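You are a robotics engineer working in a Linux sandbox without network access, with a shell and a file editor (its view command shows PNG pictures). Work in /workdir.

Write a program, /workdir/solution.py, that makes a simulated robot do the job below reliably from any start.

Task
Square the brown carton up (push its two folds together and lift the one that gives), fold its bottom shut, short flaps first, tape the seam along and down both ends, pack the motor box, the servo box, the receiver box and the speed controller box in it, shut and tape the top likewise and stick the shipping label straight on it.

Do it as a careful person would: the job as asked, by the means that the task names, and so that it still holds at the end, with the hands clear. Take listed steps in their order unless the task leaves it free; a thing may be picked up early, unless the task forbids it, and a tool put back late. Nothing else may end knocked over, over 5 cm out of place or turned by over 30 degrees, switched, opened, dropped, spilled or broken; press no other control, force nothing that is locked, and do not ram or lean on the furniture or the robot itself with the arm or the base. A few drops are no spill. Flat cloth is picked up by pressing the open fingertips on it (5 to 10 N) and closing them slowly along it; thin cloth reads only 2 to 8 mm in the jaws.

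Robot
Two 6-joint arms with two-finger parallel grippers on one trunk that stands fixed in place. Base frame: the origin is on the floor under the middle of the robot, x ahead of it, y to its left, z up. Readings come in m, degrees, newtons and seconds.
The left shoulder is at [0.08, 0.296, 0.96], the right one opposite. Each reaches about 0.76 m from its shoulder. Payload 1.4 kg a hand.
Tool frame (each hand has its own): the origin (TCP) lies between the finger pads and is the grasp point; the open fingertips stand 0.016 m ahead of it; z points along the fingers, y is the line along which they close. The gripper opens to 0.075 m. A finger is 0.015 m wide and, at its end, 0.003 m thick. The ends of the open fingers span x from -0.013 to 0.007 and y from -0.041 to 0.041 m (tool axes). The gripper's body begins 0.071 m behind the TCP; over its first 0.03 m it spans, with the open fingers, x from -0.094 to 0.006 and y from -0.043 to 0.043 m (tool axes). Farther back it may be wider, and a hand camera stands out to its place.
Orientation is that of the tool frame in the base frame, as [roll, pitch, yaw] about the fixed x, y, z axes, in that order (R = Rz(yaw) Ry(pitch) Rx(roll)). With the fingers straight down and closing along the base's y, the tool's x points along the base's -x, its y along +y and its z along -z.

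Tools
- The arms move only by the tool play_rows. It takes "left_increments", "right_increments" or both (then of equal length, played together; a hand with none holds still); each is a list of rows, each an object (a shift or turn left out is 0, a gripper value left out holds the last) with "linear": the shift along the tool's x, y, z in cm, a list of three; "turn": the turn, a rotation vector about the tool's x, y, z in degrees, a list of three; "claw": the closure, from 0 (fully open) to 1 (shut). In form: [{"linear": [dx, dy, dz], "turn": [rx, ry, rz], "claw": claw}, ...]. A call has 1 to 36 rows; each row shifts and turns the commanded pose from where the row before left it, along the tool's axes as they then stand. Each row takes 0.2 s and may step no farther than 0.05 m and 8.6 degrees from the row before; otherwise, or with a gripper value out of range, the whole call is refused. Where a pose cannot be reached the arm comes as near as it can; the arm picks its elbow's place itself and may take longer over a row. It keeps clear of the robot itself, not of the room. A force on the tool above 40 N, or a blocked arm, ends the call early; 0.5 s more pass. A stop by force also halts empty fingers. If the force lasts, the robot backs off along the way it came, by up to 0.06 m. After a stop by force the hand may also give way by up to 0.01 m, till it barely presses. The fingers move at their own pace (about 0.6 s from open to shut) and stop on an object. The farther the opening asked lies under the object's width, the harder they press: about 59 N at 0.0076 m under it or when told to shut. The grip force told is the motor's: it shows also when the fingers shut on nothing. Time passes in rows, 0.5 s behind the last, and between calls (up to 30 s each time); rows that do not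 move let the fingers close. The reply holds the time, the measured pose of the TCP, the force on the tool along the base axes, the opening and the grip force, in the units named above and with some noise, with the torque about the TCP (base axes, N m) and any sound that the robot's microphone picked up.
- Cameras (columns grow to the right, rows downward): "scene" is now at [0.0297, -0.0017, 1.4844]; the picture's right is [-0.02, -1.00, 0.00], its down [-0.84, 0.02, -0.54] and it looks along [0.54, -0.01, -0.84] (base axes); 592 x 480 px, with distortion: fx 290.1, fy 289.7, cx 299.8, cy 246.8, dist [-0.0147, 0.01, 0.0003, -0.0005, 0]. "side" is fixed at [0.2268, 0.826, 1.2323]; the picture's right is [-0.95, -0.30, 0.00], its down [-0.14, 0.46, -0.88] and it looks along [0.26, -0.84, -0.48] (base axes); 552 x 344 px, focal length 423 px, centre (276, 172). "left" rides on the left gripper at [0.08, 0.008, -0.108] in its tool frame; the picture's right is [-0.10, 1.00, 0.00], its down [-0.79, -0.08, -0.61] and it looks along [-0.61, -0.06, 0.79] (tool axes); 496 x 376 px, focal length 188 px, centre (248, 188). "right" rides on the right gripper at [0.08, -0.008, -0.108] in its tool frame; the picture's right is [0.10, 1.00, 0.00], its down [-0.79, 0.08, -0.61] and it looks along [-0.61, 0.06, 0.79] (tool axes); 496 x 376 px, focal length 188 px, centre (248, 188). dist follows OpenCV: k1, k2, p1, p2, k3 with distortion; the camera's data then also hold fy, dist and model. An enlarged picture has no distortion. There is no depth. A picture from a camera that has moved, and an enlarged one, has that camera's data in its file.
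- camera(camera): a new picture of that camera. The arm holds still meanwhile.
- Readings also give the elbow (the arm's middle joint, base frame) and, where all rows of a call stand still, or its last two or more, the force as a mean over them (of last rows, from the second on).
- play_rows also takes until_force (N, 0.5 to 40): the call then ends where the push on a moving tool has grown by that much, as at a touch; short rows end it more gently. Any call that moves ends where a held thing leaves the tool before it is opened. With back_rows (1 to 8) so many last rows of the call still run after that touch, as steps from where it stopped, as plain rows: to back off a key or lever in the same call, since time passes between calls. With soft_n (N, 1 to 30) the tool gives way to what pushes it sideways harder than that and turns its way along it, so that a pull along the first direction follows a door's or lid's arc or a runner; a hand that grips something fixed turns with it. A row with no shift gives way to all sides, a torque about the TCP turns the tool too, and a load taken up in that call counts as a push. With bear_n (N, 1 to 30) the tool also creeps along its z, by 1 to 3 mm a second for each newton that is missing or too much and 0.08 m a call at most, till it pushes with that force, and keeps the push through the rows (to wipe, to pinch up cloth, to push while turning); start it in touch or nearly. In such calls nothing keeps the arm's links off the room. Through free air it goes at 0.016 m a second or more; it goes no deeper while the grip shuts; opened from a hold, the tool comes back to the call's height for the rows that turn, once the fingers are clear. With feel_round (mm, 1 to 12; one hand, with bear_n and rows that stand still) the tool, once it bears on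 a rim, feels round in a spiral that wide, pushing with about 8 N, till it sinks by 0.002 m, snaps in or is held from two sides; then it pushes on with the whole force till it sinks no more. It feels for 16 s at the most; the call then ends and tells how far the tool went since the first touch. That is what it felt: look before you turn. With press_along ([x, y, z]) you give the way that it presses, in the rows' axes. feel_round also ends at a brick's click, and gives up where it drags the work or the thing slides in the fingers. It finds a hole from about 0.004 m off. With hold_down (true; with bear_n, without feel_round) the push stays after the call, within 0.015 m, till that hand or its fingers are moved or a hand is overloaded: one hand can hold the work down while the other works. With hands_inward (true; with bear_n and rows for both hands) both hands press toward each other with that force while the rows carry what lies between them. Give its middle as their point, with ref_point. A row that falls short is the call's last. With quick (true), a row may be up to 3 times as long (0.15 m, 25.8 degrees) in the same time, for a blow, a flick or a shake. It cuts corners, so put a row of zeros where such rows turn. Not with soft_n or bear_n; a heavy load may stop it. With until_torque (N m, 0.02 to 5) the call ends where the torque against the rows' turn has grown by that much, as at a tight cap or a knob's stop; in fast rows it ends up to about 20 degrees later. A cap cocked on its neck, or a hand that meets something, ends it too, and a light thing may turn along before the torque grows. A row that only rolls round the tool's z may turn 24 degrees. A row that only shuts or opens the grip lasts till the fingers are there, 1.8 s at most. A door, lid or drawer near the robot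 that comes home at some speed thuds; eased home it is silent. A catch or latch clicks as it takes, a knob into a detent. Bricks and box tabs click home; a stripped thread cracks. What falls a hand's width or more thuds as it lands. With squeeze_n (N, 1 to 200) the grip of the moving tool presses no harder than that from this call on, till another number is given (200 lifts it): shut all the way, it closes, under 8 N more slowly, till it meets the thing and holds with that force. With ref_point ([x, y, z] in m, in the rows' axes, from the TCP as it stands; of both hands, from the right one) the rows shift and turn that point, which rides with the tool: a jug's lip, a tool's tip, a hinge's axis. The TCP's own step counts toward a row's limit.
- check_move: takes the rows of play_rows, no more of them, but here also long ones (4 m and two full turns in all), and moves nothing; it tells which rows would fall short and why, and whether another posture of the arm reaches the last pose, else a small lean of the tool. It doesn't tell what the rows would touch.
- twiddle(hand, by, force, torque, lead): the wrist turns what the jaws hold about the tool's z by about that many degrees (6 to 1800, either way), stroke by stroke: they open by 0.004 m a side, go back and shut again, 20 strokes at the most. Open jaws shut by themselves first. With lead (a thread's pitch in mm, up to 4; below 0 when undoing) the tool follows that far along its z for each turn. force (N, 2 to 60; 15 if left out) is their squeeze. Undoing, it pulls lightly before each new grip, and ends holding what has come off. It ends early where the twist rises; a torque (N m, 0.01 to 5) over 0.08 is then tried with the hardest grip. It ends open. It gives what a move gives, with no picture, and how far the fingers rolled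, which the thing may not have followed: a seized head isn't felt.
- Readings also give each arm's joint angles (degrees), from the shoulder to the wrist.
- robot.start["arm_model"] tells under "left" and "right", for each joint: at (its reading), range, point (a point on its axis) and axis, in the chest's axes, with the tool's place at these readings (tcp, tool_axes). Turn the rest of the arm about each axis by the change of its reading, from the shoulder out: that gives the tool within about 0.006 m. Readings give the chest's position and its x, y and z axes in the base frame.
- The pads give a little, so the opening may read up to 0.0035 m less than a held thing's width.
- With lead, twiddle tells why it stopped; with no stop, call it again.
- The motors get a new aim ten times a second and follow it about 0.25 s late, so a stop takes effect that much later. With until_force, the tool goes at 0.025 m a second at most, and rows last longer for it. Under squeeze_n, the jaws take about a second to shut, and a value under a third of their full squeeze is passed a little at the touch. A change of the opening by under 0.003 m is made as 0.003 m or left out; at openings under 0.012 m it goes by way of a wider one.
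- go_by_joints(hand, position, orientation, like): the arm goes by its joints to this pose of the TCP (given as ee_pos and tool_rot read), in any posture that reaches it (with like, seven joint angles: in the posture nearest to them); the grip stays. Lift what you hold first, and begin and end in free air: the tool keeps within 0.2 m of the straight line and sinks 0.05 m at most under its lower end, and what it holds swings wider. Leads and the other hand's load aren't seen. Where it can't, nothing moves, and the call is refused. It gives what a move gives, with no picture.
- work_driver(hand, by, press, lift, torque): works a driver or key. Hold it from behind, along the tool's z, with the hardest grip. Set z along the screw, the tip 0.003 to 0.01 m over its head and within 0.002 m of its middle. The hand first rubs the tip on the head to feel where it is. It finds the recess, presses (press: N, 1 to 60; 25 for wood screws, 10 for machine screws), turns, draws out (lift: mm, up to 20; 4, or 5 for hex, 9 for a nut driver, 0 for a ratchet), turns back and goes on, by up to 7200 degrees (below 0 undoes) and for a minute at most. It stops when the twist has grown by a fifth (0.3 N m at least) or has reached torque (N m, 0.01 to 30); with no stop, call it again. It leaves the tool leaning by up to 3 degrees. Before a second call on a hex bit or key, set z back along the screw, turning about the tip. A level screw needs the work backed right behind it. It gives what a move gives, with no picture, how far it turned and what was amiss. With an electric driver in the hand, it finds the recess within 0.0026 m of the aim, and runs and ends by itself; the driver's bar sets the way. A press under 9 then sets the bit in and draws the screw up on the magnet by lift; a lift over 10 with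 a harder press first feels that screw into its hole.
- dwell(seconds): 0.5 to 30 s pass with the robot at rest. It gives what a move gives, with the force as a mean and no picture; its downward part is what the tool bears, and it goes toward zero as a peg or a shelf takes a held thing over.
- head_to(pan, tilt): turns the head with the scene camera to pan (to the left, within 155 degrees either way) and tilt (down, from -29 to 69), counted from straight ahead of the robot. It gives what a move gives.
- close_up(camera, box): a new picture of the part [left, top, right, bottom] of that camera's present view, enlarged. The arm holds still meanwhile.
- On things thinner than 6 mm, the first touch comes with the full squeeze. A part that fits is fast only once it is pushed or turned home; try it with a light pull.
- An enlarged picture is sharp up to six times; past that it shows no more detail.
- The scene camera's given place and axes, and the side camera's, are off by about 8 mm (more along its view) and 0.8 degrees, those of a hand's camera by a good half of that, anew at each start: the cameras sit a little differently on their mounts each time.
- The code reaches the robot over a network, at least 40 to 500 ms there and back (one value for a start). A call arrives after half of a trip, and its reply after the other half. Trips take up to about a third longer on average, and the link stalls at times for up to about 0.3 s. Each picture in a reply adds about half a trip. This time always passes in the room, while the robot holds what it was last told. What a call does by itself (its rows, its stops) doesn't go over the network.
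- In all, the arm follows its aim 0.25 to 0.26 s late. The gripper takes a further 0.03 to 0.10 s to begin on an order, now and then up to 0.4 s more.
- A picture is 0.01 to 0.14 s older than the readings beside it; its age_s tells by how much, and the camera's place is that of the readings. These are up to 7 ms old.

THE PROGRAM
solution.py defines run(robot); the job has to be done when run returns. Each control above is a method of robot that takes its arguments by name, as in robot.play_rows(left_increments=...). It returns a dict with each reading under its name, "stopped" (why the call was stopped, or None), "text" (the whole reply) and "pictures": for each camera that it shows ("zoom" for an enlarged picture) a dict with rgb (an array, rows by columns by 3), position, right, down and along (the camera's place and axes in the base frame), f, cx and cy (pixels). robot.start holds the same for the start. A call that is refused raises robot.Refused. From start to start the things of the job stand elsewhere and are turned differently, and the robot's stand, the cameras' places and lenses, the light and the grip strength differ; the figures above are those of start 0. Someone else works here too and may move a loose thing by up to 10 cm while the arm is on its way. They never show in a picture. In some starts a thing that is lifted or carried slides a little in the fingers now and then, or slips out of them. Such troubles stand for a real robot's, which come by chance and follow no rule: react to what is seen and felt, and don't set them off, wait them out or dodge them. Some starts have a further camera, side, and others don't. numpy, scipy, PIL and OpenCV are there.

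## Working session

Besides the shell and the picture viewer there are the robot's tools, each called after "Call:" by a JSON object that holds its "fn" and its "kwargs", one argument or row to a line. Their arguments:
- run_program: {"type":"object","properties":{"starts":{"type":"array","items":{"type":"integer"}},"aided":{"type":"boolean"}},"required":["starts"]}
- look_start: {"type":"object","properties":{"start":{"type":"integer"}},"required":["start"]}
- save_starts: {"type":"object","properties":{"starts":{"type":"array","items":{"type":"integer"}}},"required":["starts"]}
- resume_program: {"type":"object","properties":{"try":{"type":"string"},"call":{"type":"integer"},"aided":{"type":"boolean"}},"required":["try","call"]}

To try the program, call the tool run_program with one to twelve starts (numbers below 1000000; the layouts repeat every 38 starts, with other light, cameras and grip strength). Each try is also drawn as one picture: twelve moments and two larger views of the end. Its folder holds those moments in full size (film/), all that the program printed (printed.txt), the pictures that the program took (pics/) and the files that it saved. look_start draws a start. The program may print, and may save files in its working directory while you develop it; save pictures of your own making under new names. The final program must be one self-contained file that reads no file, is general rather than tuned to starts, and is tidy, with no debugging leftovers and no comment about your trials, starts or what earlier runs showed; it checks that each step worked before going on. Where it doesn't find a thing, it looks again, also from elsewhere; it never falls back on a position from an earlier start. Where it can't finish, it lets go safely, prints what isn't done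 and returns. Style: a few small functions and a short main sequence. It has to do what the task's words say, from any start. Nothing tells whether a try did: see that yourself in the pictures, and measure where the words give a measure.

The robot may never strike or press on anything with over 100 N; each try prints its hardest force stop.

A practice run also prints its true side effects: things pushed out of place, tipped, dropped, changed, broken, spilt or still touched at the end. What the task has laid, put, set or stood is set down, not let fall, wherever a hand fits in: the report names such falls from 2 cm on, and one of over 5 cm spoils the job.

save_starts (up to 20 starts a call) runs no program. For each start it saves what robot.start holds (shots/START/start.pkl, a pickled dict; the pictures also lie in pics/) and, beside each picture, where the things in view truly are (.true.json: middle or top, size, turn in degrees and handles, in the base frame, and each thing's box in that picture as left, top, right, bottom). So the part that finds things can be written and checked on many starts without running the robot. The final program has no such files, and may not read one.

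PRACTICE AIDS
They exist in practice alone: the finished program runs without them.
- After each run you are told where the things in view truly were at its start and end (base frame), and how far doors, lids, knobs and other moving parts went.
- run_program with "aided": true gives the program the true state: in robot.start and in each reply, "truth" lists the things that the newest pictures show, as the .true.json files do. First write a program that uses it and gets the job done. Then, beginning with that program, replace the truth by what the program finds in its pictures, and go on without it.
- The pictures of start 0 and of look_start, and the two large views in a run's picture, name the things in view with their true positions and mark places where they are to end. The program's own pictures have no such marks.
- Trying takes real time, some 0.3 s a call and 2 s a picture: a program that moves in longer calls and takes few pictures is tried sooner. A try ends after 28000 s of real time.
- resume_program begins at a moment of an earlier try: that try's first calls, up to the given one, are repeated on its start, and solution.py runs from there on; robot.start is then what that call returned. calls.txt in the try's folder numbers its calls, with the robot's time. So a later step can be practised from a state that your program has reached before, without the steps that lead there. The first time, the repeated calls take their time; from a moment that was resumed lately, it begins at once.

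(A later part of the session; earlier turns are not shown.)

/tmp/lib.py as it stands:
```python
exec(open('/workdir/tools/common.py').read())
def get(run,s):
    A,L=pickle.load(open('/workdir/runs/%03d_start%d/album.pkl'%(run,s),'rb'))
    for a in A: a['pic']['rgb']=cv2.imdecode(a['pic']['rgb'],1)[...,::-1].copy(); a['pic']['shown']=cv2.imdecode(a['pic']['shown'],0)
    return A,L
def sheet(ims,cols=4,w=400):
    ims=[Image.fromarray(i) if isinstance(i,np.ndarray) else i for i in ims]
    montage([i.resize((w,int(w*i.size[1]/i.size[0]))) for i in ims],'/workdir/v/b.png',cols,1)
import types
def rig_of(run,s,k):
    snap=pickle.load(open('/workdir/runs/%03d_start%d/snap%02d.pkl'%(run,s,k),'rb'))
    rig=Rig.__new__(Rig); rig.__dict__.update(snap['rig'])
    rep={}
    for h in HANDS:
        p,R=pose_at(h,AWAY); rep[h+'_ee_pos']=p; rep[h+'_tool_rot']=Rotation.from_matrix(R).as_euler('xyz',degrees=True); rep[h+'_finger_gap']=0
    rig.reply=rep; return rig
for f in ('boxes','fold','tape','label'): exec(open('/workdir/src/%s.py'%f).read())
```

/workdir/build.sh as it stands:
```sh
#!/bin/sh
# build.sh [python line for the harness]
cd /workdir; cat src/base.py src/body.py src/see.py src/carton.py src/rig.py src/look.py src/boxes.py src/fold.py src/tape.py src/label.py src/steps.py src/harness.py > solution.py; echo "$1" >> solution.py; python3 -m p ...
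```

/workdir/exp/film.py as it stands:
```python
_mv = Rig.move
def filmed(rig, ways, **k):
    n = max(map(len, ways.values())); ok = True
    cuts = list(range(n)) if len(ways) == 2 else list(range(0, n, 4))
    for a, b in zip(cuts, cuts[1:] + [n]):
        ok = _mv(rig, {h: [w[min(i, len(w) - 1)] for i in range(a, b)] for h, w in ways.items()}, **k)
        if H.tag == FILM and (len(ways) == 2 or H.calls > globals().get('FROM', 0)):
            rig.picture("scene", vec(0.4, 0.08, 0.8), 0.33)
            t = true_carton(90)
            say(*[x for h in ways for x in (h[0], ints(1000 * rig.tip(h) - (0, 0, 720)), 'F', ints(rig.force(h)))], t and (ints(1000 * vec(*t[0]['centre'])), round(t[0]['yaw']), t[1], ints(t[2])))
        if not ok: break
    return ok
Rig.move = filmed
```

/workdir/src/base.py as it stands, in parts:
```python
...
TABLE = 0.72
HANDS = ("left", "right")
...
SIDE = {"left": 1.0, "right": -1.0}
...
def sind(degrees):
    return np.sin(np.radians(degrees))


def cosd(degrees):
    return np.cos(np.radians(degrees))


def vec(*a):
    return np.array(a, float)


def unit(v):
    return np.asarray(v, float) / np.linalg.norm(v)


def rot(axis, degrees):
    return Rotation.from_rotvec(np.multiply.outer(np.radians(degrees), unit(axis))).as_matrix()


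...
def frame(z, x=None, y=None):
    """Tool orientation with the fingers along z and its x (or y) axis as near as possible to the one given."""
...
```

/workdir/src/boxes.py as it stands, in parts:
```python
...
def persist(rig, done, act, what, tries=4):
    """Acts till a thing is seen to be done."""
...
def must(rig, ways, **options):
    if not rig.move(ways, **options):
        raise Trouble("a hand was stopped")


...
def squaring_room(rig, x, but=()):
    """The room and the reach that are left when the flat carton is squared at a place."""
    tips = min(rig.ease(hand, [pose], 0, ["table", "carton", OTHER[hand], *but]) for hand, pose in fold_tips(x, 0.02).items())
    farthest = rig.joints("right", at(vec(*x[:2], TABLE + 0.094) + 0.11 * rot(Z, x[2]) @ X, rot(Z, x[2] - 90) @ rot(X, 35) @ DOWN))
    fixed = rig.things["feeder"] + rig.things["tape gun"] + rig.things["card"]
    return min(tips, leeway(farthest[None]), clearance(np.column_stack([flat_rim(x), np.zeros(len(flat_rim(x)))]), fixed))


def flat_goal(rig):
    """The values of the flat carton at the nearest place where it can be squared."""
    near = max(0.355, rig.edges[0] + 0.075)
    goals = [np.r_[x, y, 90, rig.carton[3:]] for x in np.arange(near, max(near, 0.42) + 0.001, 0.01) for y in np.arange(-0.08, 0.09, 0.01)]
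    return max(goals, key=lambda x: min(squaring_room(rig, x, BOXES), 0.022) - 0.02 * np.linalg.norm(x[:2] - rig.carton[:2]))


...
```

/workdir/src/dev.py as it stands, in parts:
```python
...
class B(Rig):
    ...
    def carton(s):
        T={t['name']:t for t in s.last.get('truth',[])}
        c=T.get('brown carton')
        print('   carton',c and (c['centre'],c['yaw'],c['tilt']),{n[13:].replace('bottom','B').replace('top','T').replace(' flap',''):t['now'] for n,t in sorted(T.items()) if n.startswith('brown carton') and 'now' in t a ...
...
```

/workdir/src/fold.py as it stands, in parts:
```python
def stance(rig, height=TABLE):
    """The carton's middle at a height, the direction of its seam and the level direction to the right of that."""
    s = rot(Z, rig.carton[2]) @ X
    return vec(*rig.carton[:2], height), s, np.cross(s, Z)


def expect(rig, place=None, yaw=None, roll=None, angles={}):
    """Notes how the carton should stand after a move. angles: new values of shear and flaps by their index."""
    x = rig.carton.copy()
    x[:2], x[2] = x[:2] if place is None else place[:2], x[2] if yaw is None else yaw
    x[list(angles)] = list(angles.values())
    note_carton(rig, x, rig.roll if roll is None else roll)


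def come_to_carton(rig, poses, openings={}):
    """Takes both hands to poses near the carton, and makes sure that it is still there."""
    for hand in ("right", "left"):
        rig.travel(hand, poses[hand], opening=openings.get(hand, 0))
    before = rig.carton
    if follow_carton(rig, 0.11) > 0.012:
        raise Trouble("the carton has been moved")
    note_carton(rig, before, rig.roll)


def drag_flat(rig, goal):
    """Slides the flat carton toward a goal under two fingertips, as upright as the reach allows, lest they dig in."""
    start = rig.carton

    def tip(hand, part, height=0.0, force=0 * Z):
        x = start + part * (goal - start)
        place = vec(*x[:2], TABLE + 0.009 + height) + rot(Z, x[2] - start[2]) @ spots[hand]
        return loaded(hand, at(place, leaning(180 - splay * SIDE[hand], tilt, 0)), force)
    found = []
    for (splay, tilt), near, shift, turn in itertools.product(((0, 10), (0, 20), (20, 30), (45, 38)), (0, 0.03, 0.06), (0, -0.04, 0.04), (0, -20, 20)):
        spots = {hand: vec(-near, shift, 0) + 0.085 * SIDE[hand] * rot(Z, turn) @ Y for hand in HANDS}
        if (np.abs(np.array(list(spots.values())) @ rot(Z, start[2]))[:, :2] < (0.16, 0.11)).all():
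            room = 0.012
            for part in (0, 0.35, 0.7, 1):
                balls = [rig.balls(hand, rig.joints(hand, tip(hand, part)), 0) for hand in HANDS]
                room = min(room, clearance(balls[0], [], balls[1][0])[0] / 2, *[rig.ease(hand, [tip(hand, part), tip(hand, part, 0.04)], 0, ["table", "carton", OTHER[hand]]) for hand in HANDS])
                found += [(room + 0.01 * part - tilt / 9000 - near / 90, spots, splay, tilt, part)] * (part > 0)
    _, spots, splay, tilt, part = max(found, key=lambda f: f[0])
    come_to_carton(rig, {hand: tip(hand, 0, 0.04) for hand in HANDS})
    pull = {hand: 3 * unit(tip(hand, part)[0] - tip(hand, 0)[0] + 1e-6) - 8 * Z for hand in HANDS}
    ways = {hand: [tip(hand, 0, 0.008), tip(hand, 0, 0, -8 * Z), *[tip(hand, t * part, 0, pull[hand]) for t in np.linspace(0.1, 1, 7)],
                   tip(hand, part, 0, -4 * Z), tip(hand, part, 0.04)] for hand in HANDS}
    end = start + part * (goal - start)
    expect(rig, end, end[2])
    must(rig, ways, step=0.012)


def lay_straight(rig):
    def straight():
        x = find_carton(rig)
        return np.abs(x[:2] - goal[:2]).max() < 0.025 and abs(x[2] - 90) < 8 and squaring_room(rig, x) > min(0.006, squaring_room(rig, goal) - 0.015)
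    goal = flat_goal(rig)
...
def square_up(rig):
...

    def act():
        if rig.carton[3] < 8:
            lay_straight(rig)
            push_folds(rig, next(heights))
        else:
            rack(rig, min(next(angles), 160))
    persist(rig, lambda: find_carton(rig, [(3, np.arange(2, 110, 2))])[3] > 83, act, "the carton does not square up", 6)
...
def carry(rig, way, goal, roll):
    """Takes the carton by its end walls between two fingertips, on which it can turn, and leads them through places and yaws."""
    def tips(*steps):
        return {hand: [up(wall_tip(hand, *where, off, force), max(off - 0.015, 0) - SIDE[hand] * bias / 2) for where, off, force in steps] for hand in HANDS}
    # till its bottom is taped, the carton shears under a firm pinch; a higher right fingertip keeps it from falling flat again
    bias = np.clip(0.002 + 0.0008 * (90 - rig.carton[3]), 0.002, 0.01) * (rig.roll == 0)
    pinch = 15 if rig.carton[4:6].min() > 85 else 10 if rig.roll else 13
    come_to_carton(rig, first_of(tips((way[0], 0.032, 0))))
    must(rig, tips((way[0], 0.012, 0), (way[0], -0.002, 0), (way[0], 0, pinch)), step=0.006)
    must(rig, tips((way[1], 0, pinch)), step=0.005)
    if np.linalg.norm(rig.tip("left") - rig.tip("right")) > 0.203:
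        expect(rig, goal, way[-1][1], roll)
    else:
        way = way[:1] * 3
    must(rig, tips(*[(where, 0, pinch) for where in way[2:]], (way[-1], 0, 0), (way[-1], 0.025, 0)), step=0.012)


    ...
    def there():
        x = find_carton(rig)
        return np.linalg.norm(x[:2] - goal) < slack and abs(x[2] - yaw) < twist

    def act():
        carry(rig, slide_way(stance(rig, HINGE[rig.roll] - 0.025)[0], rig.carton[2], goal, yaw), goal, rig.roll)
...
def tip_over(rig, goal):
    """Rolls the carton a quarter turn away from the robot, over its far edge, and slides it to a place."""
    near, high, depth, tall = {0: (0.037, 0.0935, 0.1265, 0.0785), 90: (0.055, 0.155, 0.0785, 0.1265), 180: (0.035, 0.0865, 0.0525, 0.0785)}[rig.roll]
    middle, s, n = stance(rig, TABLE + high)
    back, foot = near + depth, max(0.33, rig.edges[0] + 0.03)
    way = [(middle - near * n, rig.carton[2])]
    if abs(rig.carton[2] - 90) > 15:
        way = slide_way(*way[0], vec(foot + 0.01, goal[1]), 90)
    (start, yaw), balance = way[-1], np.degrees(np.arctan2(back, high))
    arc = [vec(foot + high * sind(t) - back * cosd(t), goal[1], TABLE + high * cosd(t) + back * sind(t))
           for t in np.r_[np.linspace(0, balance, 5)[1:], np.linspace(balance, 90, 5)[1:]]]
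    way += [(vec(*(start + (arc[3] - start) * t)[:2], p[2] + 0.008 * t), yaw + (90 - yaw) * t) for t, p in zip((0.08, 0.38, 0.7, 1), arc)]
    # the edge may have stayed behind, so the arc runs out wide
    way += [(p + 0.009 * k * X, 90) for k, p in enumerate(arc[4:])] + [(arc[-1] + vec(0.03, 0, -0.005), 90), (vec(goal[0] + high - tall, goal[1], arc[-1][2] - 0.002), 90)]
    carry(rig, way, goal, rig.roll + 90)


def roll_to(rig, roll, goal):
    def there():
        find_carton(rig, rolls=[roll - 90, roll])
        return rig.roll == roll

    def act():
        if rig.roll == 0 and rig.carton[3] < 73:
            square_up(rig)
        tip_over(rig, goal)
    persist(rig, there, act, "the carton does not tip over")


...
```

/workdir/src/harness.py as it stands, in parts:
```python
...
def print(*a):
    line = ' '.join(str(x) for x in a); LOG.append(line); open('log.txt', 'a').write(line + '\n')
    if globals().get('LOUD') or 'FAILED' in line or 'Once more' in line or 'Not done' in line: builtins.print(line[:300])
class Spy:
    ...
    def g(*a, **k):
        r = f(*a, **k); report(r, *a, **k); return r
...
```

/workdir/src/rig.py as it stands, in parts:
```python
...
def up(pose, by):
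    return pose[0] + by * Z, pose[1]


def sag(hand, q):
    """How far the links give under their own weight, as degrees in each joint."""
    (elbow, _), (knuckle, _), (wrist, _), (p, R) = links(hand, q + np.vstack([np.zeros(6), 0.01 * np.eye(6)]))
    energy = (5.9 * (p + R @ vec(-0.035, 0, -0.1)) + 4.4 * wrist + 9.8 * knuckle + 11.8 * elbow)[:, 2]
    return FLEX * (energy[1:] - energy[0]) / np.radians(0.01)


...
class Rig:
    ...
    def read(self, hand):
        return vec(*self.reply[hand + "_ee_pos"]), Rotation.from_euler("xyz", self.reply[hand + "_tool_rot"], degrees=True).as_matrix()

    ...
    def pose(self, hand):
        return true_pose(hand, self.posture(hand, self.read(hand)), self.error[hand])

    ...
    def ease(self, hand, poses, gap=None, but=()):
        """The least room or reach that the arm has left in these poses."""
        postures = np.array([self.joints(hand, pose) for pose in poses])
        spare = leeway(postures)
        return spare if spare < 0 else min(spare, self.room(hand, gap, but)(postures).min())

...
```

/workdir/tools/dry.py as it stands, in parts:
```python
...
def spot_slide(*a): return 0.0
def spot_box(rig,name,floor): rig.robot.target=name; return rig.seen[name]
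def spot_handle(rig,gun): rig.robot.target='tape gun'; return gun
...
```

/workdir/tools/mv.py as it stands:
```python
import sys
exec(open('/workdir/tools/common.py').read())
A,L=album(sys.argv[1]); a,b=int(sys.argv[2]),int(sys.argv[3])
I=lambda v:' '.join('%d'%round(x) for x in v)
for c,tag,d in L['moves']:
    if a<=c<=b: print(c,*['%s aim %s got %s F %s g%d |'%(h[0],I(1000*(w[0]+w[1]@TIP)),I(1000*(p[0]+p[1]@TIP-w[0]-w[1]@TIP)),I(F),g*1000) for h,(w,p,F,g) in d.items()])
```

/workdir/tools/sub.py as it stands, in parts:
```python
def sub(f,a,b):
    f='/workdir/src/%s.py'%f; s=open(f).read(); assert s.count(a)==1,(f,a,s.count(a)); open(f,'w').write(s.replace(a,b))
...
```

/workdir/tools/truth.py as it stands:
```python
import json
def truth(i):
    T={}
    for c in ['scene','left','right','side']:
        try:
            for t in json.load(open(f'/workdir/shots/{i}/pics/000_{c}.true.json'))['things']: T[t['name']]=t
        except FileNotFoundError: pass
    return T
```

```bash
cd /workdir; cat tools/sub.py; cat > /tmp/e.py <<'EOF'
exec(open('/workdir/tools/sub.py').read())
sub('fold','''    """Takes both hands to poses near the carton, and makes sure that it is still there."""
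    for hand in ("right", "left"):''','''    """Takes one or both hands to poses near the carton, and makes sure that it is still there."""
    for hand in sorted(poses, reverse=True):''')
sub('fold','''max(off - 0.015, 0) - SIDE[hand] * bias / 2) for''','''max(off - 0.015, 0)) for''')
sub('fold','''    # till its bottom is taped, the carton shears under a firm pinch; a higher right fingertip keeps it from falling flat again
    bias = np.clip(0.002 + 0.0008 * (90 - rig.carton[3]), 0.002, 0.01) * (rig.roll == 0)
    pinch = 15 if rig.carton[4:6].min() > 85 else 10 if rig.roll else 13
''','''    # till its bottom is taped, the carton shears under a firm pinch
    pinch = 15 if rig.carton[4:6].min() > 85 else 10
''')
sub('fold','''{0: (0.037, 0.0935, 0.1265, 0.0785), 90:''','''{90:''')
sub('fold','''    def act():
        if rig.roll == 0 and rig.carton[3] < 73:
            square_up(rig)
        tip_over(rig, goal)
    persist(rig, there, act, "the carton does not tip over")
''','''    persist(rig, there, lambda: (tip_over if rig.roll else raise_by_flap)(rig, goal), "the carton does not tip over")
''')
sub('fold','''        return rig.roll == roll

    persist''','''        return rig.roll == roll
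    persist''')
sub('fold','''def roll_to(''','''def flap_way(rig, goal, hand, splay, pitch):
    """Poses at the lying carton's upper long flap as it rolls onto its far end. The hand turns along from the given pitch on."""
    middle, s, n = stance(rig)
    foot, way = middle + 0.126 * n, []
    grip = -0.23 * n - 0.075 * cosd(rig.carton[3]) * s + (0.005 + 0.15 * sind(rig.carton[3])) * Z
    for roll in (0, pitch / 2, *np.linspace(pitch, 90, 7)):
        part = max(roll - pitch, 0) / (90 - pitch)
        turn = rot(Z, part * (90 - rig.carton[2]))
        place = foot + part * (vec(goal[0] - 0.0785, goal[1], TABLE) - foot) + 0.014 * (part > 0) * Z + turn @ rot(s, roll) @ grip
        way.append((place, turn @ rot(s, max(roll, pitch)) @ frame(cosd(splay) * n - sind(splay) * SIDE[hand] * s, x=SIDE[hand] * s)))
    return [drawn_back(way[0], 0.06), *way, up(way[-1], -0.012)]


def raise_by_flap(rig, goal):
    """Lifts the lying carton's near end on one finger till its flap can be gripped, and stands it on its far end."""
    if rig.carton[3] < 73:
        square_up(rig)
    ways = [(hand, flap_way(rig, goal, hand, splay, pitch), pitch) for hand in HANDS for splay in (45, 30) for pitch in (28, 36, 44)]
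    hand, way, _ = max(ways, key=lambda w: min(rig.ease(*w[:2], 0.04, ["carton"]), 0.018) - w[2] / 1500)
    come_to_carton(rig, {hand: way[0]}, {hand: 0.04})
    must(rig, {hand: way[1:4]}, step=0.012)
    rig.grip(hand, 0)
    expect(rig, goal, 90, 90)
    must(rig, {hand: way[4:]}, step=0.015, turn=4)
    rig.grip(hand, 0.04)
    must(rig, {hand: [drawn_back(way[-1], 0.07)]})


def roll_to(''')
sub('body','''def sag(''','''def drawn_back(pose, by):
    return pose[0] - by * pose[1][:, 2], pose[1]


def sag(''')
EOF
python3 /tmp/e.py; sed -i 's/def spot_box(rig,name,floor):/def spot_box(rig,name,floor,g=()):/' tools/dry.py; grep -n "def roll_to" -A8 src/fold.py
./build.sh "$(sed 's/len(ways) == 2/1/g' exp/film.py)
RESUME=(120,12,4); LAST=5; FILM='stand_up'; FROM=265; LOUD=1"
```

```text
def sub(f,a,b):
    f='/workdir/src/%s.py'%f; s=open(f).read(); assert s.count(a)==1,(f,a,s.count(a)); open(f,'w').write(s.replace(a,b))
def redef(f,name,new):
    import re
    f='/workdir/src/%s.py'%f; s=open(f).read()
    m=re.search(r'^def %s\(.*?(?=^\n\n(?:def|class|#|[A-Z]) ?|\Z)'%name,s,re.S|re.M); assert m,name
    s=s[:m.start()]+(new.strip('\n')+'\n' if new else '')+s[m.end()+(0 if new else 2):]; open(f,'w').write(s)
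def add(f,new):
    open('/workdir/src/%s.py'%f,'a').write('\n\n'+new.strip('\n')+'\n')
217:def roll_to(rig, roll, goal):
218-    def there():
219-        find_carton(rig, rolls=[roll - 90, roll])
220-        return rig.roll == roll
221-    persist(rig, there, lambda: (tip_over if rig.roll else raise_by_flap)(rig, goal), "the carton does not tip over")
222-
223-
224-def unshear(rig):
225-    """Takes the standing carton by its two short flaps, and sets them square to its sides."""
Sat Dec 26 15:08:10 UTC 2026Traceback (most recent call last):
  File "/tmp/e.py", line 53, in <module>
    sub('body','''def sag(''','''def drawn_back(pose, by):
    ~~~^^^^^^^^^^^^^^^^^^^^^^^^^^^^^^^^^^^^^^^^^^^^^^^^^^^
        return pose[0] - by * pose[1][:, 2], pose[1]
        ^^^^^^^^^^^^^^^^^^^^^^^^^^^^^^^^^^^^^^^^^^^^
    
    
    
    
    def sag(''')
    ^^^^^^^^^^^^
  File "<string>", line 2, in sub
AssertionError: ('/workdir/src/body.py', 'def sag(', 0)
```

```bash
cd /workdir; grep -n "^def sag\|^def up" src/*.py; python3 - <<'EOF'
exec(open('/workdir/tools/sub.py').read())
sub('rig','''def sag(''','''def drawn_back(pose, by):
    return pose[0] - by * pose[1][:, 2], pose[1]


def sag(''')
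EOF
./build.sh "$(sed 's/len(ways) == 2/H.calls > 262/g' exp/film.py)
RESUME=(120,12,4); LAST=5; FILM='stand_up'; FROM=265; LOUD=1"
```

```text
src/fold.py:274:def upper_flaps(rig, kind):
src/rig.py:34:def up(pose, by):
src/rig.py:38:def sag(hand, q):
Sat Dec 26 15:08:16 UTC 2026
```

Call:
{"fn": "resume_program", "kwargs": {
  "try": "120_start12",
  "call": 260,
  "aided": true
}}

```text
start 12: the program ran to its end; ended at 541 s after 85 calls; force stops 0; side effects: none; picture: runs/123_start12/film.png
truly, at the start (base frame, m): brown carton middle [0.475, 0.285, 0.722], turned -90.0 degrees; motor box middle [0.344, -0.174, 0.739], turned -65.0 degrees; brown carton inside top [0.43, 0.285, 0.798], turned -90.0 degrees; servo box middle [0.511, -0.241, 0.735], turned 115.0 degrees; receiver box middle [0.432, -0.211, 0.732], turned -96.0 degrees; speed controller box middle [0.505, -0.089, 0.734], turned 131.0 degrees; shipping label middle [0.61, 0.48, 0.795], turned -90.0 degrees; brown carton left bottom flap middle [0.39, 0.315, 0.728], turned to 0.0 degrees (shut 90.0, open 0.0); brown carton front bottom flap middle [0.386, 0.285, 0.722], turned to 0.0 degrees (shut 90.0, open 0.0); hexacopter third motor middle [0.512, -0.619, 1.048], turned to -0.0 degrees (shut 0.0, open 360.0); brown carton back bottom flap middle [0.386, 0.135, 0.731], turned to 0.0 degrees (shut 90.0, open 0.0); brown carton left wall middle [0.475, 0.315, 0.728], turned to 2.0 degrees (shut 90.0, open 0.0); brown carton right bottom flap middle [0.39, 0.105, 0.724], turned to -0.0 degrees (shut 90.0, open 0.0); brown carton back wall middle [0.475, 0.135, 0.731], turned to 178.0 degrees (shut 90.0, open 0.0); brown carton right wall middle [0.475, 0.105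, 0.724], turned to 2.0 degrees (shut 90.0, open 0.0); brown carton left top flap middle [0.56, 0.315, 0.728], turned to 0.0 degrees (shut 90.0, open 0.0)
truly, at the end (base frame, m): brown carton middle [0.328, 0.036, 0.846], turned -90.0 degrees; motor box middle [0.349, -0.34, 0.739], turned 21.0 degrees; brown carton inside top [0.405, 0.036, 0.891], turned -90.0 degrees; servo box middle [0.444, -0.326, 0.735], turned 175.0 degrees; receiver box middle [0.533, -0.265, 0.732], turned -147.0 degrees; speed controller box middle [0.597, -0.343, 0.734], turned 144.0 degrees; shipping label middle [0.61, 0.48, 0.795], turned -90.0 degrees
truly, parts that move: brown carton left bottom flap turns from 90 (shut) to 0 (open) degrees: 0 at the start, 0 to 0 on the way, 0 at the end; brown carton front bottom flap turns from 90 (shut) to 0 (open) degrees: 0 at the start, 0 to 0.1 on the way, 0.1 at the end; hexacopter third motor turns from 0 (shut) to 360 (open) degrees: -0 at the start, -0 to -0 on the way, -0 at the end; brown carton back bottom flap turns from 90 (shut) to 0 (open) degrees: 0 at the start, -2.3 to 1.4 on the way, 1.3 at the end; brown carton left wall turns from 90 (shut) to 0 (open) degrees: 2 at the start, 2 to 92.5 on the way, 86.3 at the end; brown carton right bottom flap turns from 90 (shut) to 0 (open) degrees: -0 at the start, -0 to 0.1 on the way, 0.1 at the end; brown carton back wall turns from 90 (shut) to 0 (open) degrees: 178 at the start, 87.5 to 178 on the way, 93.7 at the end; brown carton right wall turns from 90 (shut) to 0 (open) degrees: 2 at the start, 2 to 92.5 on the way, 86.3 at the end
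, 87.6, '0 0 0 0 ? 0 0 ?')
   #285 r 389 156 237 F 1 3 0 ('403 151 775', -93, 85.8, '0 -2 0 0 ? 0 0 ?')
   #287 r 401 137 267 F -3 -4 -3 ('378 130 805', -93, 85.7, '0 -1 0 0 ? 0 0 ?')
   #289 r 419 119 278 F -4 -4 -3 ('365 112 823', -93, 85.7, '0 -1 0 0 ? 0 0 ?')
   #291 r 436 101 281 F -5 -4 -4 ('352 94 838', -92, 85.7, '0 -1 0 0 ? 0 0 ?')
   #293 r 454 82 274 F -6 -4 -5 ('344 74 847', -92, 85.7, '0 -1 0 0 ? 0 0 ?')
   #295 r 470 64 258 F -9 -6 -4 ('335 59 852', -91, 85.5, '0 -1 0 0 ? 0 0 ?')
   #297 r 482 44 235 F -10 -5 -3 ('327 38 855', -90, 85.6, '0 -1 0 0 ? 0 0 ?')
   #299 r 484 48 228 F 4 1 6 ('328 41 853', -90, 86.4, '0 1 0 0 ? 0 0 ?')
   #301 r 482 45 222 F 12 6 2 ('328 36 846', -90, 86.3, '0 1 0 0 ? 0 ? 0')
   #303 r 484 -6 271 F -9 -3 -4 ('328 36 846', -90, 86.3, '0 1 0 0 ? 0 0 ?')
   #305 r 494 -54 290 F -10 -2 -3 ('328 36 846', -90, 86.3, '0 1 0 0 ? 0 0 ?')
   #307 r 503 -104 300 F 10 2 4 ('328 36 846', -90, 86.3, '0 1 0 0 ? 0 0 ?')
   #309 r 505 -154 313 F -9 0 -5 ('328 36 846', -90, 86.3, '0 1 0 0 ? 0 0 ?')
   #311 r 501 -200 325 F -1 0 -4 ('328 36 846', -90, 86.3, '0 1 0 0 ? 0 0 ?')
   #313 r 492 -241 334 F -7 0 -5 ('328 36 846', -90, 86.3, '0 1 0 ? ? 0 0 ?')
   #315 r 478 -285 343 F 8 -2 4 ('328 36 846', -90, 86.3, '0 1 0 ? ? 0 0 ?')
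   #317 r 462 -324 353 F -2 0 -4 ('328 36 846', -90, 86.3, '0 1 0 ? ? ? 0 ?')
   #319 r 442 -360 360 F 3 -2 2 ('328 36 846', -90, 86.3, '0 1 0 ? ? ? 0 ?')
   #321 r 417 -391 368 F 4 -2 4 ('328 36 846', -90, 86.3, '? ? 0 ? ? ? ? ?')
   #323 r 391 -417 375 F 4 -4 4 ('328 36 846', -90, 86.3, '? ? 0 ? ? ? ? ?')
   #325 r 366 -441 378 F 2 -2 2 ('328 36 846', -90, nan, '? ? 0 ? ? ? ? ?')
   #327 r 334 -456 382 F 3 -4 4 ('328 36 846', -90, nan, '? ? 0 ? ? ? ? ?')
   #329 r 306 -469 386 F 2 -1 2 ('328 36 846', -90, nan, '? ? 0 ? ? ? ? ?')
   #331 r 278 -479 388 F 0 -2 1 ('328 36 846', -90, nan, '? ? ? ? ? ? ? ?')
   #333 r 252 -484 389 F 1 -2 2 ('328 36 846', -90, nan, '? ? ? ? ? ? ? ?')
   #335 r 224 -507 364 F -1 0 2 ('328 36 846', -90, nan, '? ? ? ? ? ? ? ?')
   #337 r 191 -525 342 F 1 -2 1 ('328 36 846', -90, nan, '? ? ? ? ? ? ? ?')
   #339 r 157 -538 321 F -1 4 -3 ('328 36 846', -90, nan, '? ? ? ? ? ? ? ?')
   #341 r 119 -544 300 F 0 3 -2 ('328 36 846', -90, nan, '? ? ? ? ? ? ? ?')
   #343 r 81 -543 283 F 0 -2 2 ('328 36 846', -90, nan, '? ? ? ? ? ? ? ?')
   #344 carton r90 406 29 90 86 |  s0.09 err 2 -2 1 0 ?
   #345 carton r90 406 29 91 86 |  s0.10 err 1 -2 1 1 ?
== 5 stand_up done: call 345, clock 536, cpu 13
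```

```bash
cd /workdir; head -16 runs/123_start12/log.txt; python3 -c "
exec(open('/tmp/lib.py').read())
A,L=get(123,12); sheet([a['pic']['rgb'] for a in A if 270<a['call']<304][::2][:8],4,390)"
```

```text
   #261 carton r0 384 142 91 93 |  s0.11 err -1 -5 0 0 ? flaps ? ? ? 0 ? ? ? ?
   #264 r 339 -554 243 F 0 -1 3 ('385 143 722', -89, nan, '? ? ? 0 ? ? ? ?')
   #266 r 471 -446 242 F -4 0 0 ('385 143 722', -89, nan, '? ? ? 0 ? ? ? ?')
   #268 r 540 -273 256 F -7 -2 -2 ('385 143 722', -89, 92.5, '? ? 0 0 ? 0 0 ?')
   #270 r 520 -74 273 F -3 -2 0 ('385 143 722', -89, 92.5, '0 0 0 ? ? 0 0 0')
   #272 r 411 99 297 F 3 5 0 ('385 143 722', -89, 92.5, '? 0 0 0 ? 0 0 0')
   #274 r 236 210 316 F 0 -6 1 ('385 143 722', -89, 92.5, '0 0 0 0 ? 0 ? 0')
   #276 r 254 112 171 F -2 0 -6 ('385 143 722', -89, 92.5, '0 0 0 0 ? 0 0 ?')
   #279 r 290 154 150 F -2 -4 2 ('385 143 722', -89, 92.5, '0 0 0 0 ? 0 ? 0')
   #281 r 332 154 200 F 0 0 -3 ('391 146 742', -91, 89.5, '0 0 0 0 ? 0 0 0')
   #283 r 389 157 238 F 2 4 -2 ('407 152 766', -94, 87.6, '0 0 0 0 ? 0 0 ?')
   #285 r 389 156 237 F 1 3 0 ('403 151 775', -93, 85.8, '0 -2 0 0 ? 0 0 ?')
   #287 r 401 137 267 F -3 -4 -3 ('378 130 805', -93, 85.7, '0 -1 0 0 ? 0 0 ?')
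   #289 r 419 119 278 F -4 -4 -3 ('365 112 823', -93, 85.7, '0 -1 0 0 ? 0 0 ?')
   #291 r 436 101 281 F -5 -4 -4 ('352 94 838', -92, 85.7, '0 -1 0 0 ? 0 0 ?')
   #293 r 454 82 274 F -6 -4 -5 ('344 74 847', -92, 85.7, '0 -1 0 0 ? 0 0 ?')
```

View /workdir/v/b.png

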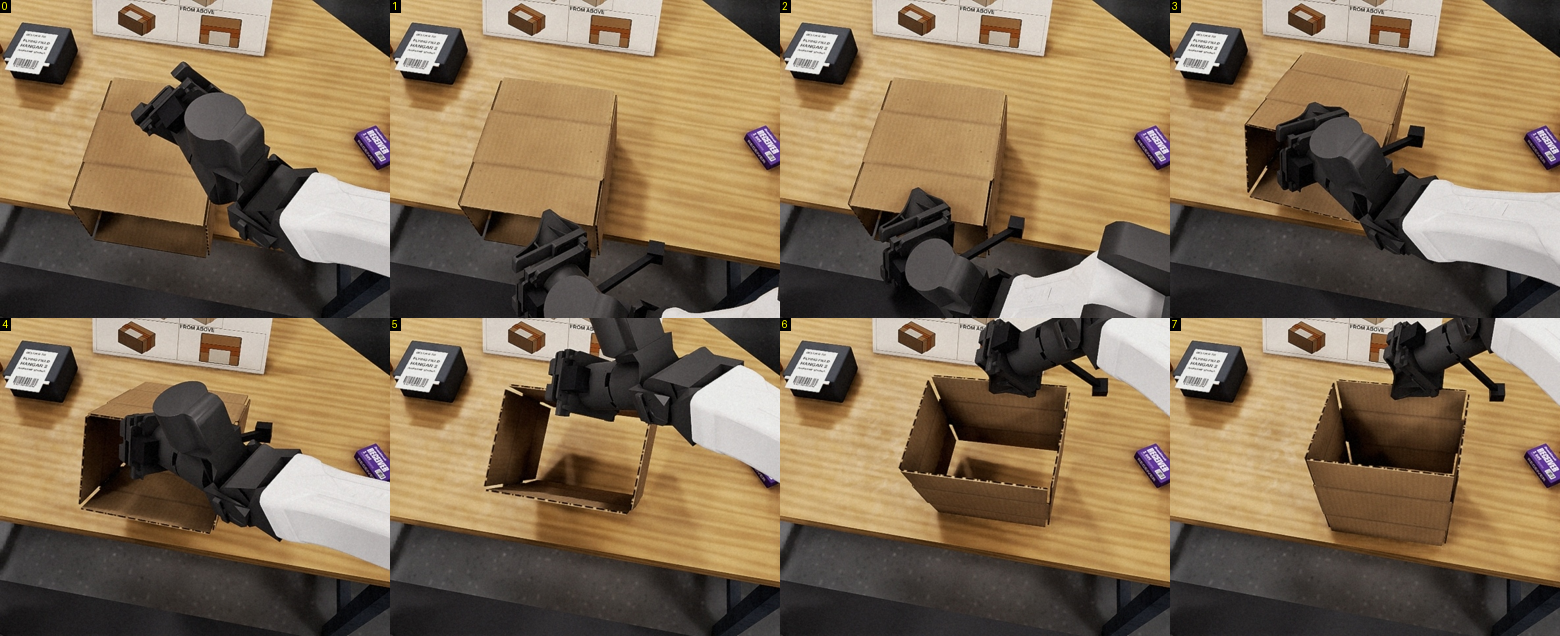

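```bash
cd /workdir; tail -12 runs/120_start4/log.txt; python3 tools/mv.py 120_start4 196 241 | cut -c1-150; cat > /tmp/t.py <<'EOF'
exec(open('/tmp/lib.py').read())
A,L=get(120,4)
print([(a['call'],(a['fit'][:3]*(1000,1000,1)).round()) for a in A if 'fit' in a and a['tag']=='lay_straight' and a['args'][0]!=0.11])
rig=rig_of(120,4,2); g=flat_goal(rig); print(rig.carton[:3],g[:3],squaring_room(rig,g),rig.edges)
x=[a['fit'] for a in A if 'fit' in a][-1]
print(x[:3],squaring_room(rig,x))
for xx in (0.39,0.40,0.41,0.42):
    print(xx,[round(1000*squaring_room(rig,np.r_[xx,y,90,x[3:]])) for y in np.arange(0,0.12,0.01)])
print({k:v[0] for k,v in rig.seen.items()})
EOF
python3 /tmp/t.py
```

```text
== 1 get_ready done: call 125, clock 224, cpu 32
   #147 note motor box [ 0.366 -0.337  0.739] [-32. -76. -59.] -56
   #170 note receiver box [ 0.291 -0.352  0.732] [-244. -102.  -59.] -28
   #193 note speed controller box [ 0.441 -0.382  0.734] [  92. -246.  -59.] 76
== 2 clear_table done: call 198, clock 342, cpu 14
FAILED in lay_straight call 241 File "solution.py", line 2045, in run | File "solution.py", line 1209, in lay_straight | File "solution.py", line 973, in persist | raise Trouble(what) | <run_path>.Trouble: the flat carton does not come to lie straight
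200 r aim 453 -6 769 got 0 -1 1 F -8 -5 0 g0 |
201 l aim 453 164 769 got -3 -2 2 F -2 2 2 g0 |
203 l aim 357 120 769 got 0 2 -1 F 1 0 -2 g0 | r aim 453 -20 769 got 0 -3 -2 F -4 -5 0 g0 |
204 l aim 82 546 1004 got -2 0 0 F 0 -6 -4 g0 |
205 r aim 82 -546 1004 got 1 -1 -1 F 1 -2 2 g0 |
207 r aim 417 -26 769 got -2 -2 -1 F -7 -5 2 g0 |
208 l aim 417 144 769 got 0 0 -1 F -3 1 2 g0 |
210 l aim 401 135 769 got -1 1 -1 F 6 -2 -4 g0 | r aim 409 -35 769 got -3 -1 -2 F 0 0 -2 g0 |
211 l aim 82 546 1004 got 2 2 0 F 0 -2 -3 g0 |
212 r aim 82 -546 1004 got 1 -2 -2 F 2 -5 2 g0 |
214 r aim 415 -28 769 got 0 -2 1 F -6 -4 1 g0 |
215 l aim 415 142 769 got -3 0 2 F -1 0 1 g0 |
217 l aim 401 135 769 got 0 2 0 F 6 -4 -2 g0 | r aim 409 -35 769 got -2 -2 -2 F 1 0 -1 g0 |
218 l aim 82 546 1004 got 1 1 1 F 1 6 4 g0 |
219 r aim 82 -546 1004 got -1 -1 -2 F 1 -4 3 g0 |
221 r aim 415 -29 769 got -2 -2 0 F -5 -5 1 g0 |
222 l aim 415 141 769 got 0 -3 2 F 3 -1 -1 g0 |
224 l aim 401 135 769 got -1 1 0 F 0 0 -4 g0 | r aim 409 -35 769 got -2 -1 -2 F 2 1 -2 g0 |
225 l aim 82 546 1004 got 0 1 1 F 0 0 0 g0 |
226 r aim 82 -546 1004 got 1 -3 -1 F 1 -2 -1 g0 |
228 r aim 414 -31 769 got -2 -1 1 F -2 -1 1 g0 |
229 l aim 414 139 769 got 0 -2 1 F 1 0 2 g0 |
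231 l aim 402 135 769 got 0 1 -1 F 1 0 -2 g0 | r aim 408 -35 769 got -1 -1 -1 F 0 0 -2 g0 |
232 l aim 82 546 1004 got 0 0 -1 F 0 -2 -2 g0 |
233 r aim 82 -546 1004 got -1 -2 1 F 0 1 -2 g0 |
235 r aim 413 -31 769 got -2 -1 1 F -6 -7 1 g0 |
236 l aim 413 139 769 got -2 0 1 F -1 1 2 g0 |
238 l aim 402 135 769 got 0 1 0 F 6 -2 -3 g0 | r aim 408 -35 769 got -1 -1 -1 F -1 1 -1 g0 |
239 l aim 82 546 1004 got 1 1 -1 F 1 1 -2 g0 |
240 r aim 82 -546 1004 got -1 -3 1 F 0 3 -4 g0 |
[(199, array([453.,  79.,  56.])), (206, array([417.,  59.,  87.])), (213, array([415.,  57.,  87.])), (220, array([415.,  56.,  88.])), (227, array([414.,  54.,  88.])), (234, array([413.,  54.,  88.])), (241, array([413.,  54.,  88.]))]
[ 0.451   0.0753 55.9723] [ 0.405  0.05  90.   ] 0.022502658189708043 (0.2560000000000001, -0.4319999999999997, 0.7920000000000014)
[ 0.4127  0.0542 87.9672] 0.005580978640624408
0.39 [-2, 7, 17, 27, 32, 32, 28, 21, 14, 7, -3, -28]
0.4 [1, 10, 19, 29, 29, 27, 20, 13, 7, -11, -28, -28]
0.41 [8, 15, 23, 28, 23, 18, 12, 5, -28, -28, -28, -28]
0.42 [17, 22, 29, 23, 16, 9, 4, -28, -28, -28, -28, -28]
{'tape gun': array([0.6621, 0.5196, 0.749 ]), 'label': array([0.575 , 0.4057, 0.795 ]), 'motor box': array([ 0.3704, -0.3349,  0.739 ]), 'servo box': array([ 0.3088, -0.2418,  0.735 ]), 'receiver box': array([ 0.2927, -0.3532,  0.732 ]), 'speed controller box': array([ 0.4386, -0.3769,  0.734 ])}
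```

```bash
cd /workdir; python3 - <<'EOF'
exec(open('/workdir/tools/sub.py').read())
sub('fold','pull = {hand: 3 * unit(','pull = {hand: 6 * unit(')
sub('fold','min(0.006, squaring_room(rig, goal) - 0.015)','min(0.003, squaring_room(rig, goal) - 0.015)')
EOF
tail -32 runs/120_start13/log.txt | cut -c1-220; python3 tools/mv.py 120_start13 505 543 | cut -c1-150
```

```text
== 10 turn_upright done: call 347, clock 1067, cpu 11
   #348 carton r270 374 0 94 92 | 0 9 s0.13 err -1 1 0 1 ?
   #357 carton r270 375 -1 94 90 | -57 -60 s0.14 err 1 0 0 -1 ?
== 11 spread_short_flaps done: call 357, clock 1123, cpu 9
   #358 carton r270 375 -1 95 92 | -6 0 s0.15 err 0 -2 0 0 ?
   #369 carton r270 371 1 96 90 | -18 -6 s0.17 err 0 0 0 0 ?
== 12 spread_long_flaps done: call 369, clock 1180, cpu 8
   #376 carton r270 371 1 96 90 | -54 -60 s0.18 err 0 0 0 0 ?
   #403 carton r270 365 0 96 90 | -54 -60 s0.15 err 0 0 0 0 ?
   #430 carton r270 364 3 97 92 | -60 -57 s0.14 err 0 0 0 0 ?
   #431 note receiver box [ 0.5143 -0.3458  0.732 ] [-4.  4.  0.] 0
   #432 note receiver box [ 0.5143 -0.3456  0.732 ] [-4.  4.  0.] 0
   #456 carton r270 360 2 97 90 | -54 -60 s0.13 err -1 -1 0 -1 ?
   #457 note motor box [ 0.6099 -0.3379  0.739 ] [-3.  6.  0.] 89
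   #471 note motor box [ 0.366 -0.343  0.739] [-245.    0.  -58.] 72
== 13 pack done: call 492, clock 1468, cpu 21
   #494 carton r270 360 2 98 92 | -57 -60 s0.12 err 0 -2 0 0 ?
   #495 carton r270 360 2 98 92 |  s0.12 err 0 -2 0 0 ?
   #506 carton r270 360 0 98 90 | 75 84 s0.16 err 0 0 0 -1 ?
== 14 fold_short_flaps done: call 506, clock 1543, cpu 9
   #507 carton r270 360 0 98 90 |  s0.16 err 0 0 0 -1 ?
   #516 carton r270 428 78 36 90 |  s0.11 err 0 2 0 0 ?
   #517 carton r270 428 78 36 92 | -12 -6 s0.15 err -2 0 0 0 ?
   #523 fold_long_flaps stopped in row 6 (left hand): the force on the tool passed its limit at 47 N (the readings are from after the stop); the commanded
Once more, since a hand was stopped.
   #529 carton r270 438 58 42 90 | 3 18 s0.15 err -2 0 0 0 ?
   #535 fold_long_flaps stopped in row 6 (left hand): the force on the tool passed its limit at 53 N (the readings are from after the stop); the commanded
Once more, since a hand was stopped.
   #542 carton r270 449 37 45 90 | 9 18 s0.16 err -2 1 0 0 ?
Once more, since the right hand cannot reach [ 0.53 -0.05  0.9 ].
   #543 carton r270 449 37 45 90 | 9 18 s0.15 err -3 0 0 0 ?
FAILED in fold_long_flaps call 543 File "solution.py", line 2045, in run | File "solution.py", line 1494, in fold_long_flaps | File "solution.py", line 973, in persist | raise Trouble(what) | <run_path>.Trouble: the long
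505 r aim 82 -546 1004 got 0 1 0 F 0 2 -2 g74 |
508 r aim 381 -143 815 got -2 2 1 F -3 1 2 g0 |
509 l aim 339 143 815 got -1 -3 1 F -4 0 2 g0 |
511 l aim 348 94 818 got -6 13 -17 F -4 9 1 g0 | r aim 366 -87 817 got 11 -17 -15 F 2 -10 1 g0 |
512 l aim 368 107 817 got -2 13 -17 F -6 9 0 g0 | r aim 367 -75 819 got 8 -19 -16 F 3 -12 -6 g0 |
513 l aim 536 161 808 got -2 -1 0 F -9 -1 2 g0 | r aim 314 -1 808 got -1 2 0 F 2 1 -2 g0 |
514 l aim 82 546 1004 got 1 -3 0 F 0 -2 -3 g0 |
515 r aim 82 -546 1004 got -1 2 1 F 0 5 -4 g0 |
519 r aim 500 -21 885 got 1 3 1 F -11 -2 0 g0 |
520 l aim 334 205 868 got -4 -2 1 F 4 0 1 g74 |
522 l aim 358 171 868 got -4 0 -1 F -4 3 0 g74 | r aim 476 13 851 got 3 -2 -2 F 7 0 -1 g0 |
523 l aim 386 131 797 got -2 -18 55 F -5 3 1 g74 | r aim 476 13 851 got 23 -13 -3 F -2 -3 0 g0 |
524 l aim 378 124 900 got 2 0 -2 F 0 0 -2 g74 |
525 l aim 82 546 1004 got -1 -5 -1 F 0 2 -3 g74 |
527 r aim 82 -546 1004 got 8 -8 6 F -1 2 -2 g0 |
528 r aim 82 -546 1004 got -1 2 1 F 1 -5 3 g0 |
531 r aim 515 -27 893 got 1 -1 0 F -13 -1 -2 g0 |
532 l aim 338 170 877 got 2 2 -3 F 2 -1 2 g74 |
534 l aim 361 145 868 got 1 1 -2 F -4 2 1 g74 | r aim 492 -2 851 got 1 0 -2 F 7 2 -1 g0 |
535 l aim 390 111 795 got 18 -24 65 F 1 1 3 g74 | r aim 492 -2 851 got 27 -11 -1 F 4 -3 2 g0 |
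536 l aim 400 98 908 got -2 4 -6 F 1 0 -4 g74 |
537 l aim 82 546 1004 got -7 -3 14 F 1 2 0 g74 |
538 l aim 82 546 1004 got -1 0 0 F 0 -1 3 g74 |
540 r aim 82 -546 1004 got 2 -3 15 F 0 0 0 g0 |
541 r aim 82 -546 1004 got -1 1 -1 F 1 -4 2 g0 |
```

```bash
cd /workdir; python3 -c "
exec(open('/tmp/lib.py').read())
A,L=get(120,13); B=[a for a in A if 490<a['call']]; print([(a['call'],a['tag']) for a in B]); sheet([a['pic']['rgb'] for a in B][:12],4,390)"
```

```text
[(491, 'pack'), (492, 'pack'), (494, 'fold_short_flaps'), (495, 'fold_short_flaps'), (498, 'fold_short_flaps'), (506, 'fold_short_flaps'), (507, 'fold_long_flaps'), (510, 'fold_long_flaps'), (516, 'fold_long_flaps'), (517, 'fold_long_flaps'), (521, 'fold_long_flaps'), (529, 'fold_long_flaps'), (533, 'fold_long_flaps'), (542, 'fold_long_flaps'), (543, 'fold_long_flaps')]
```

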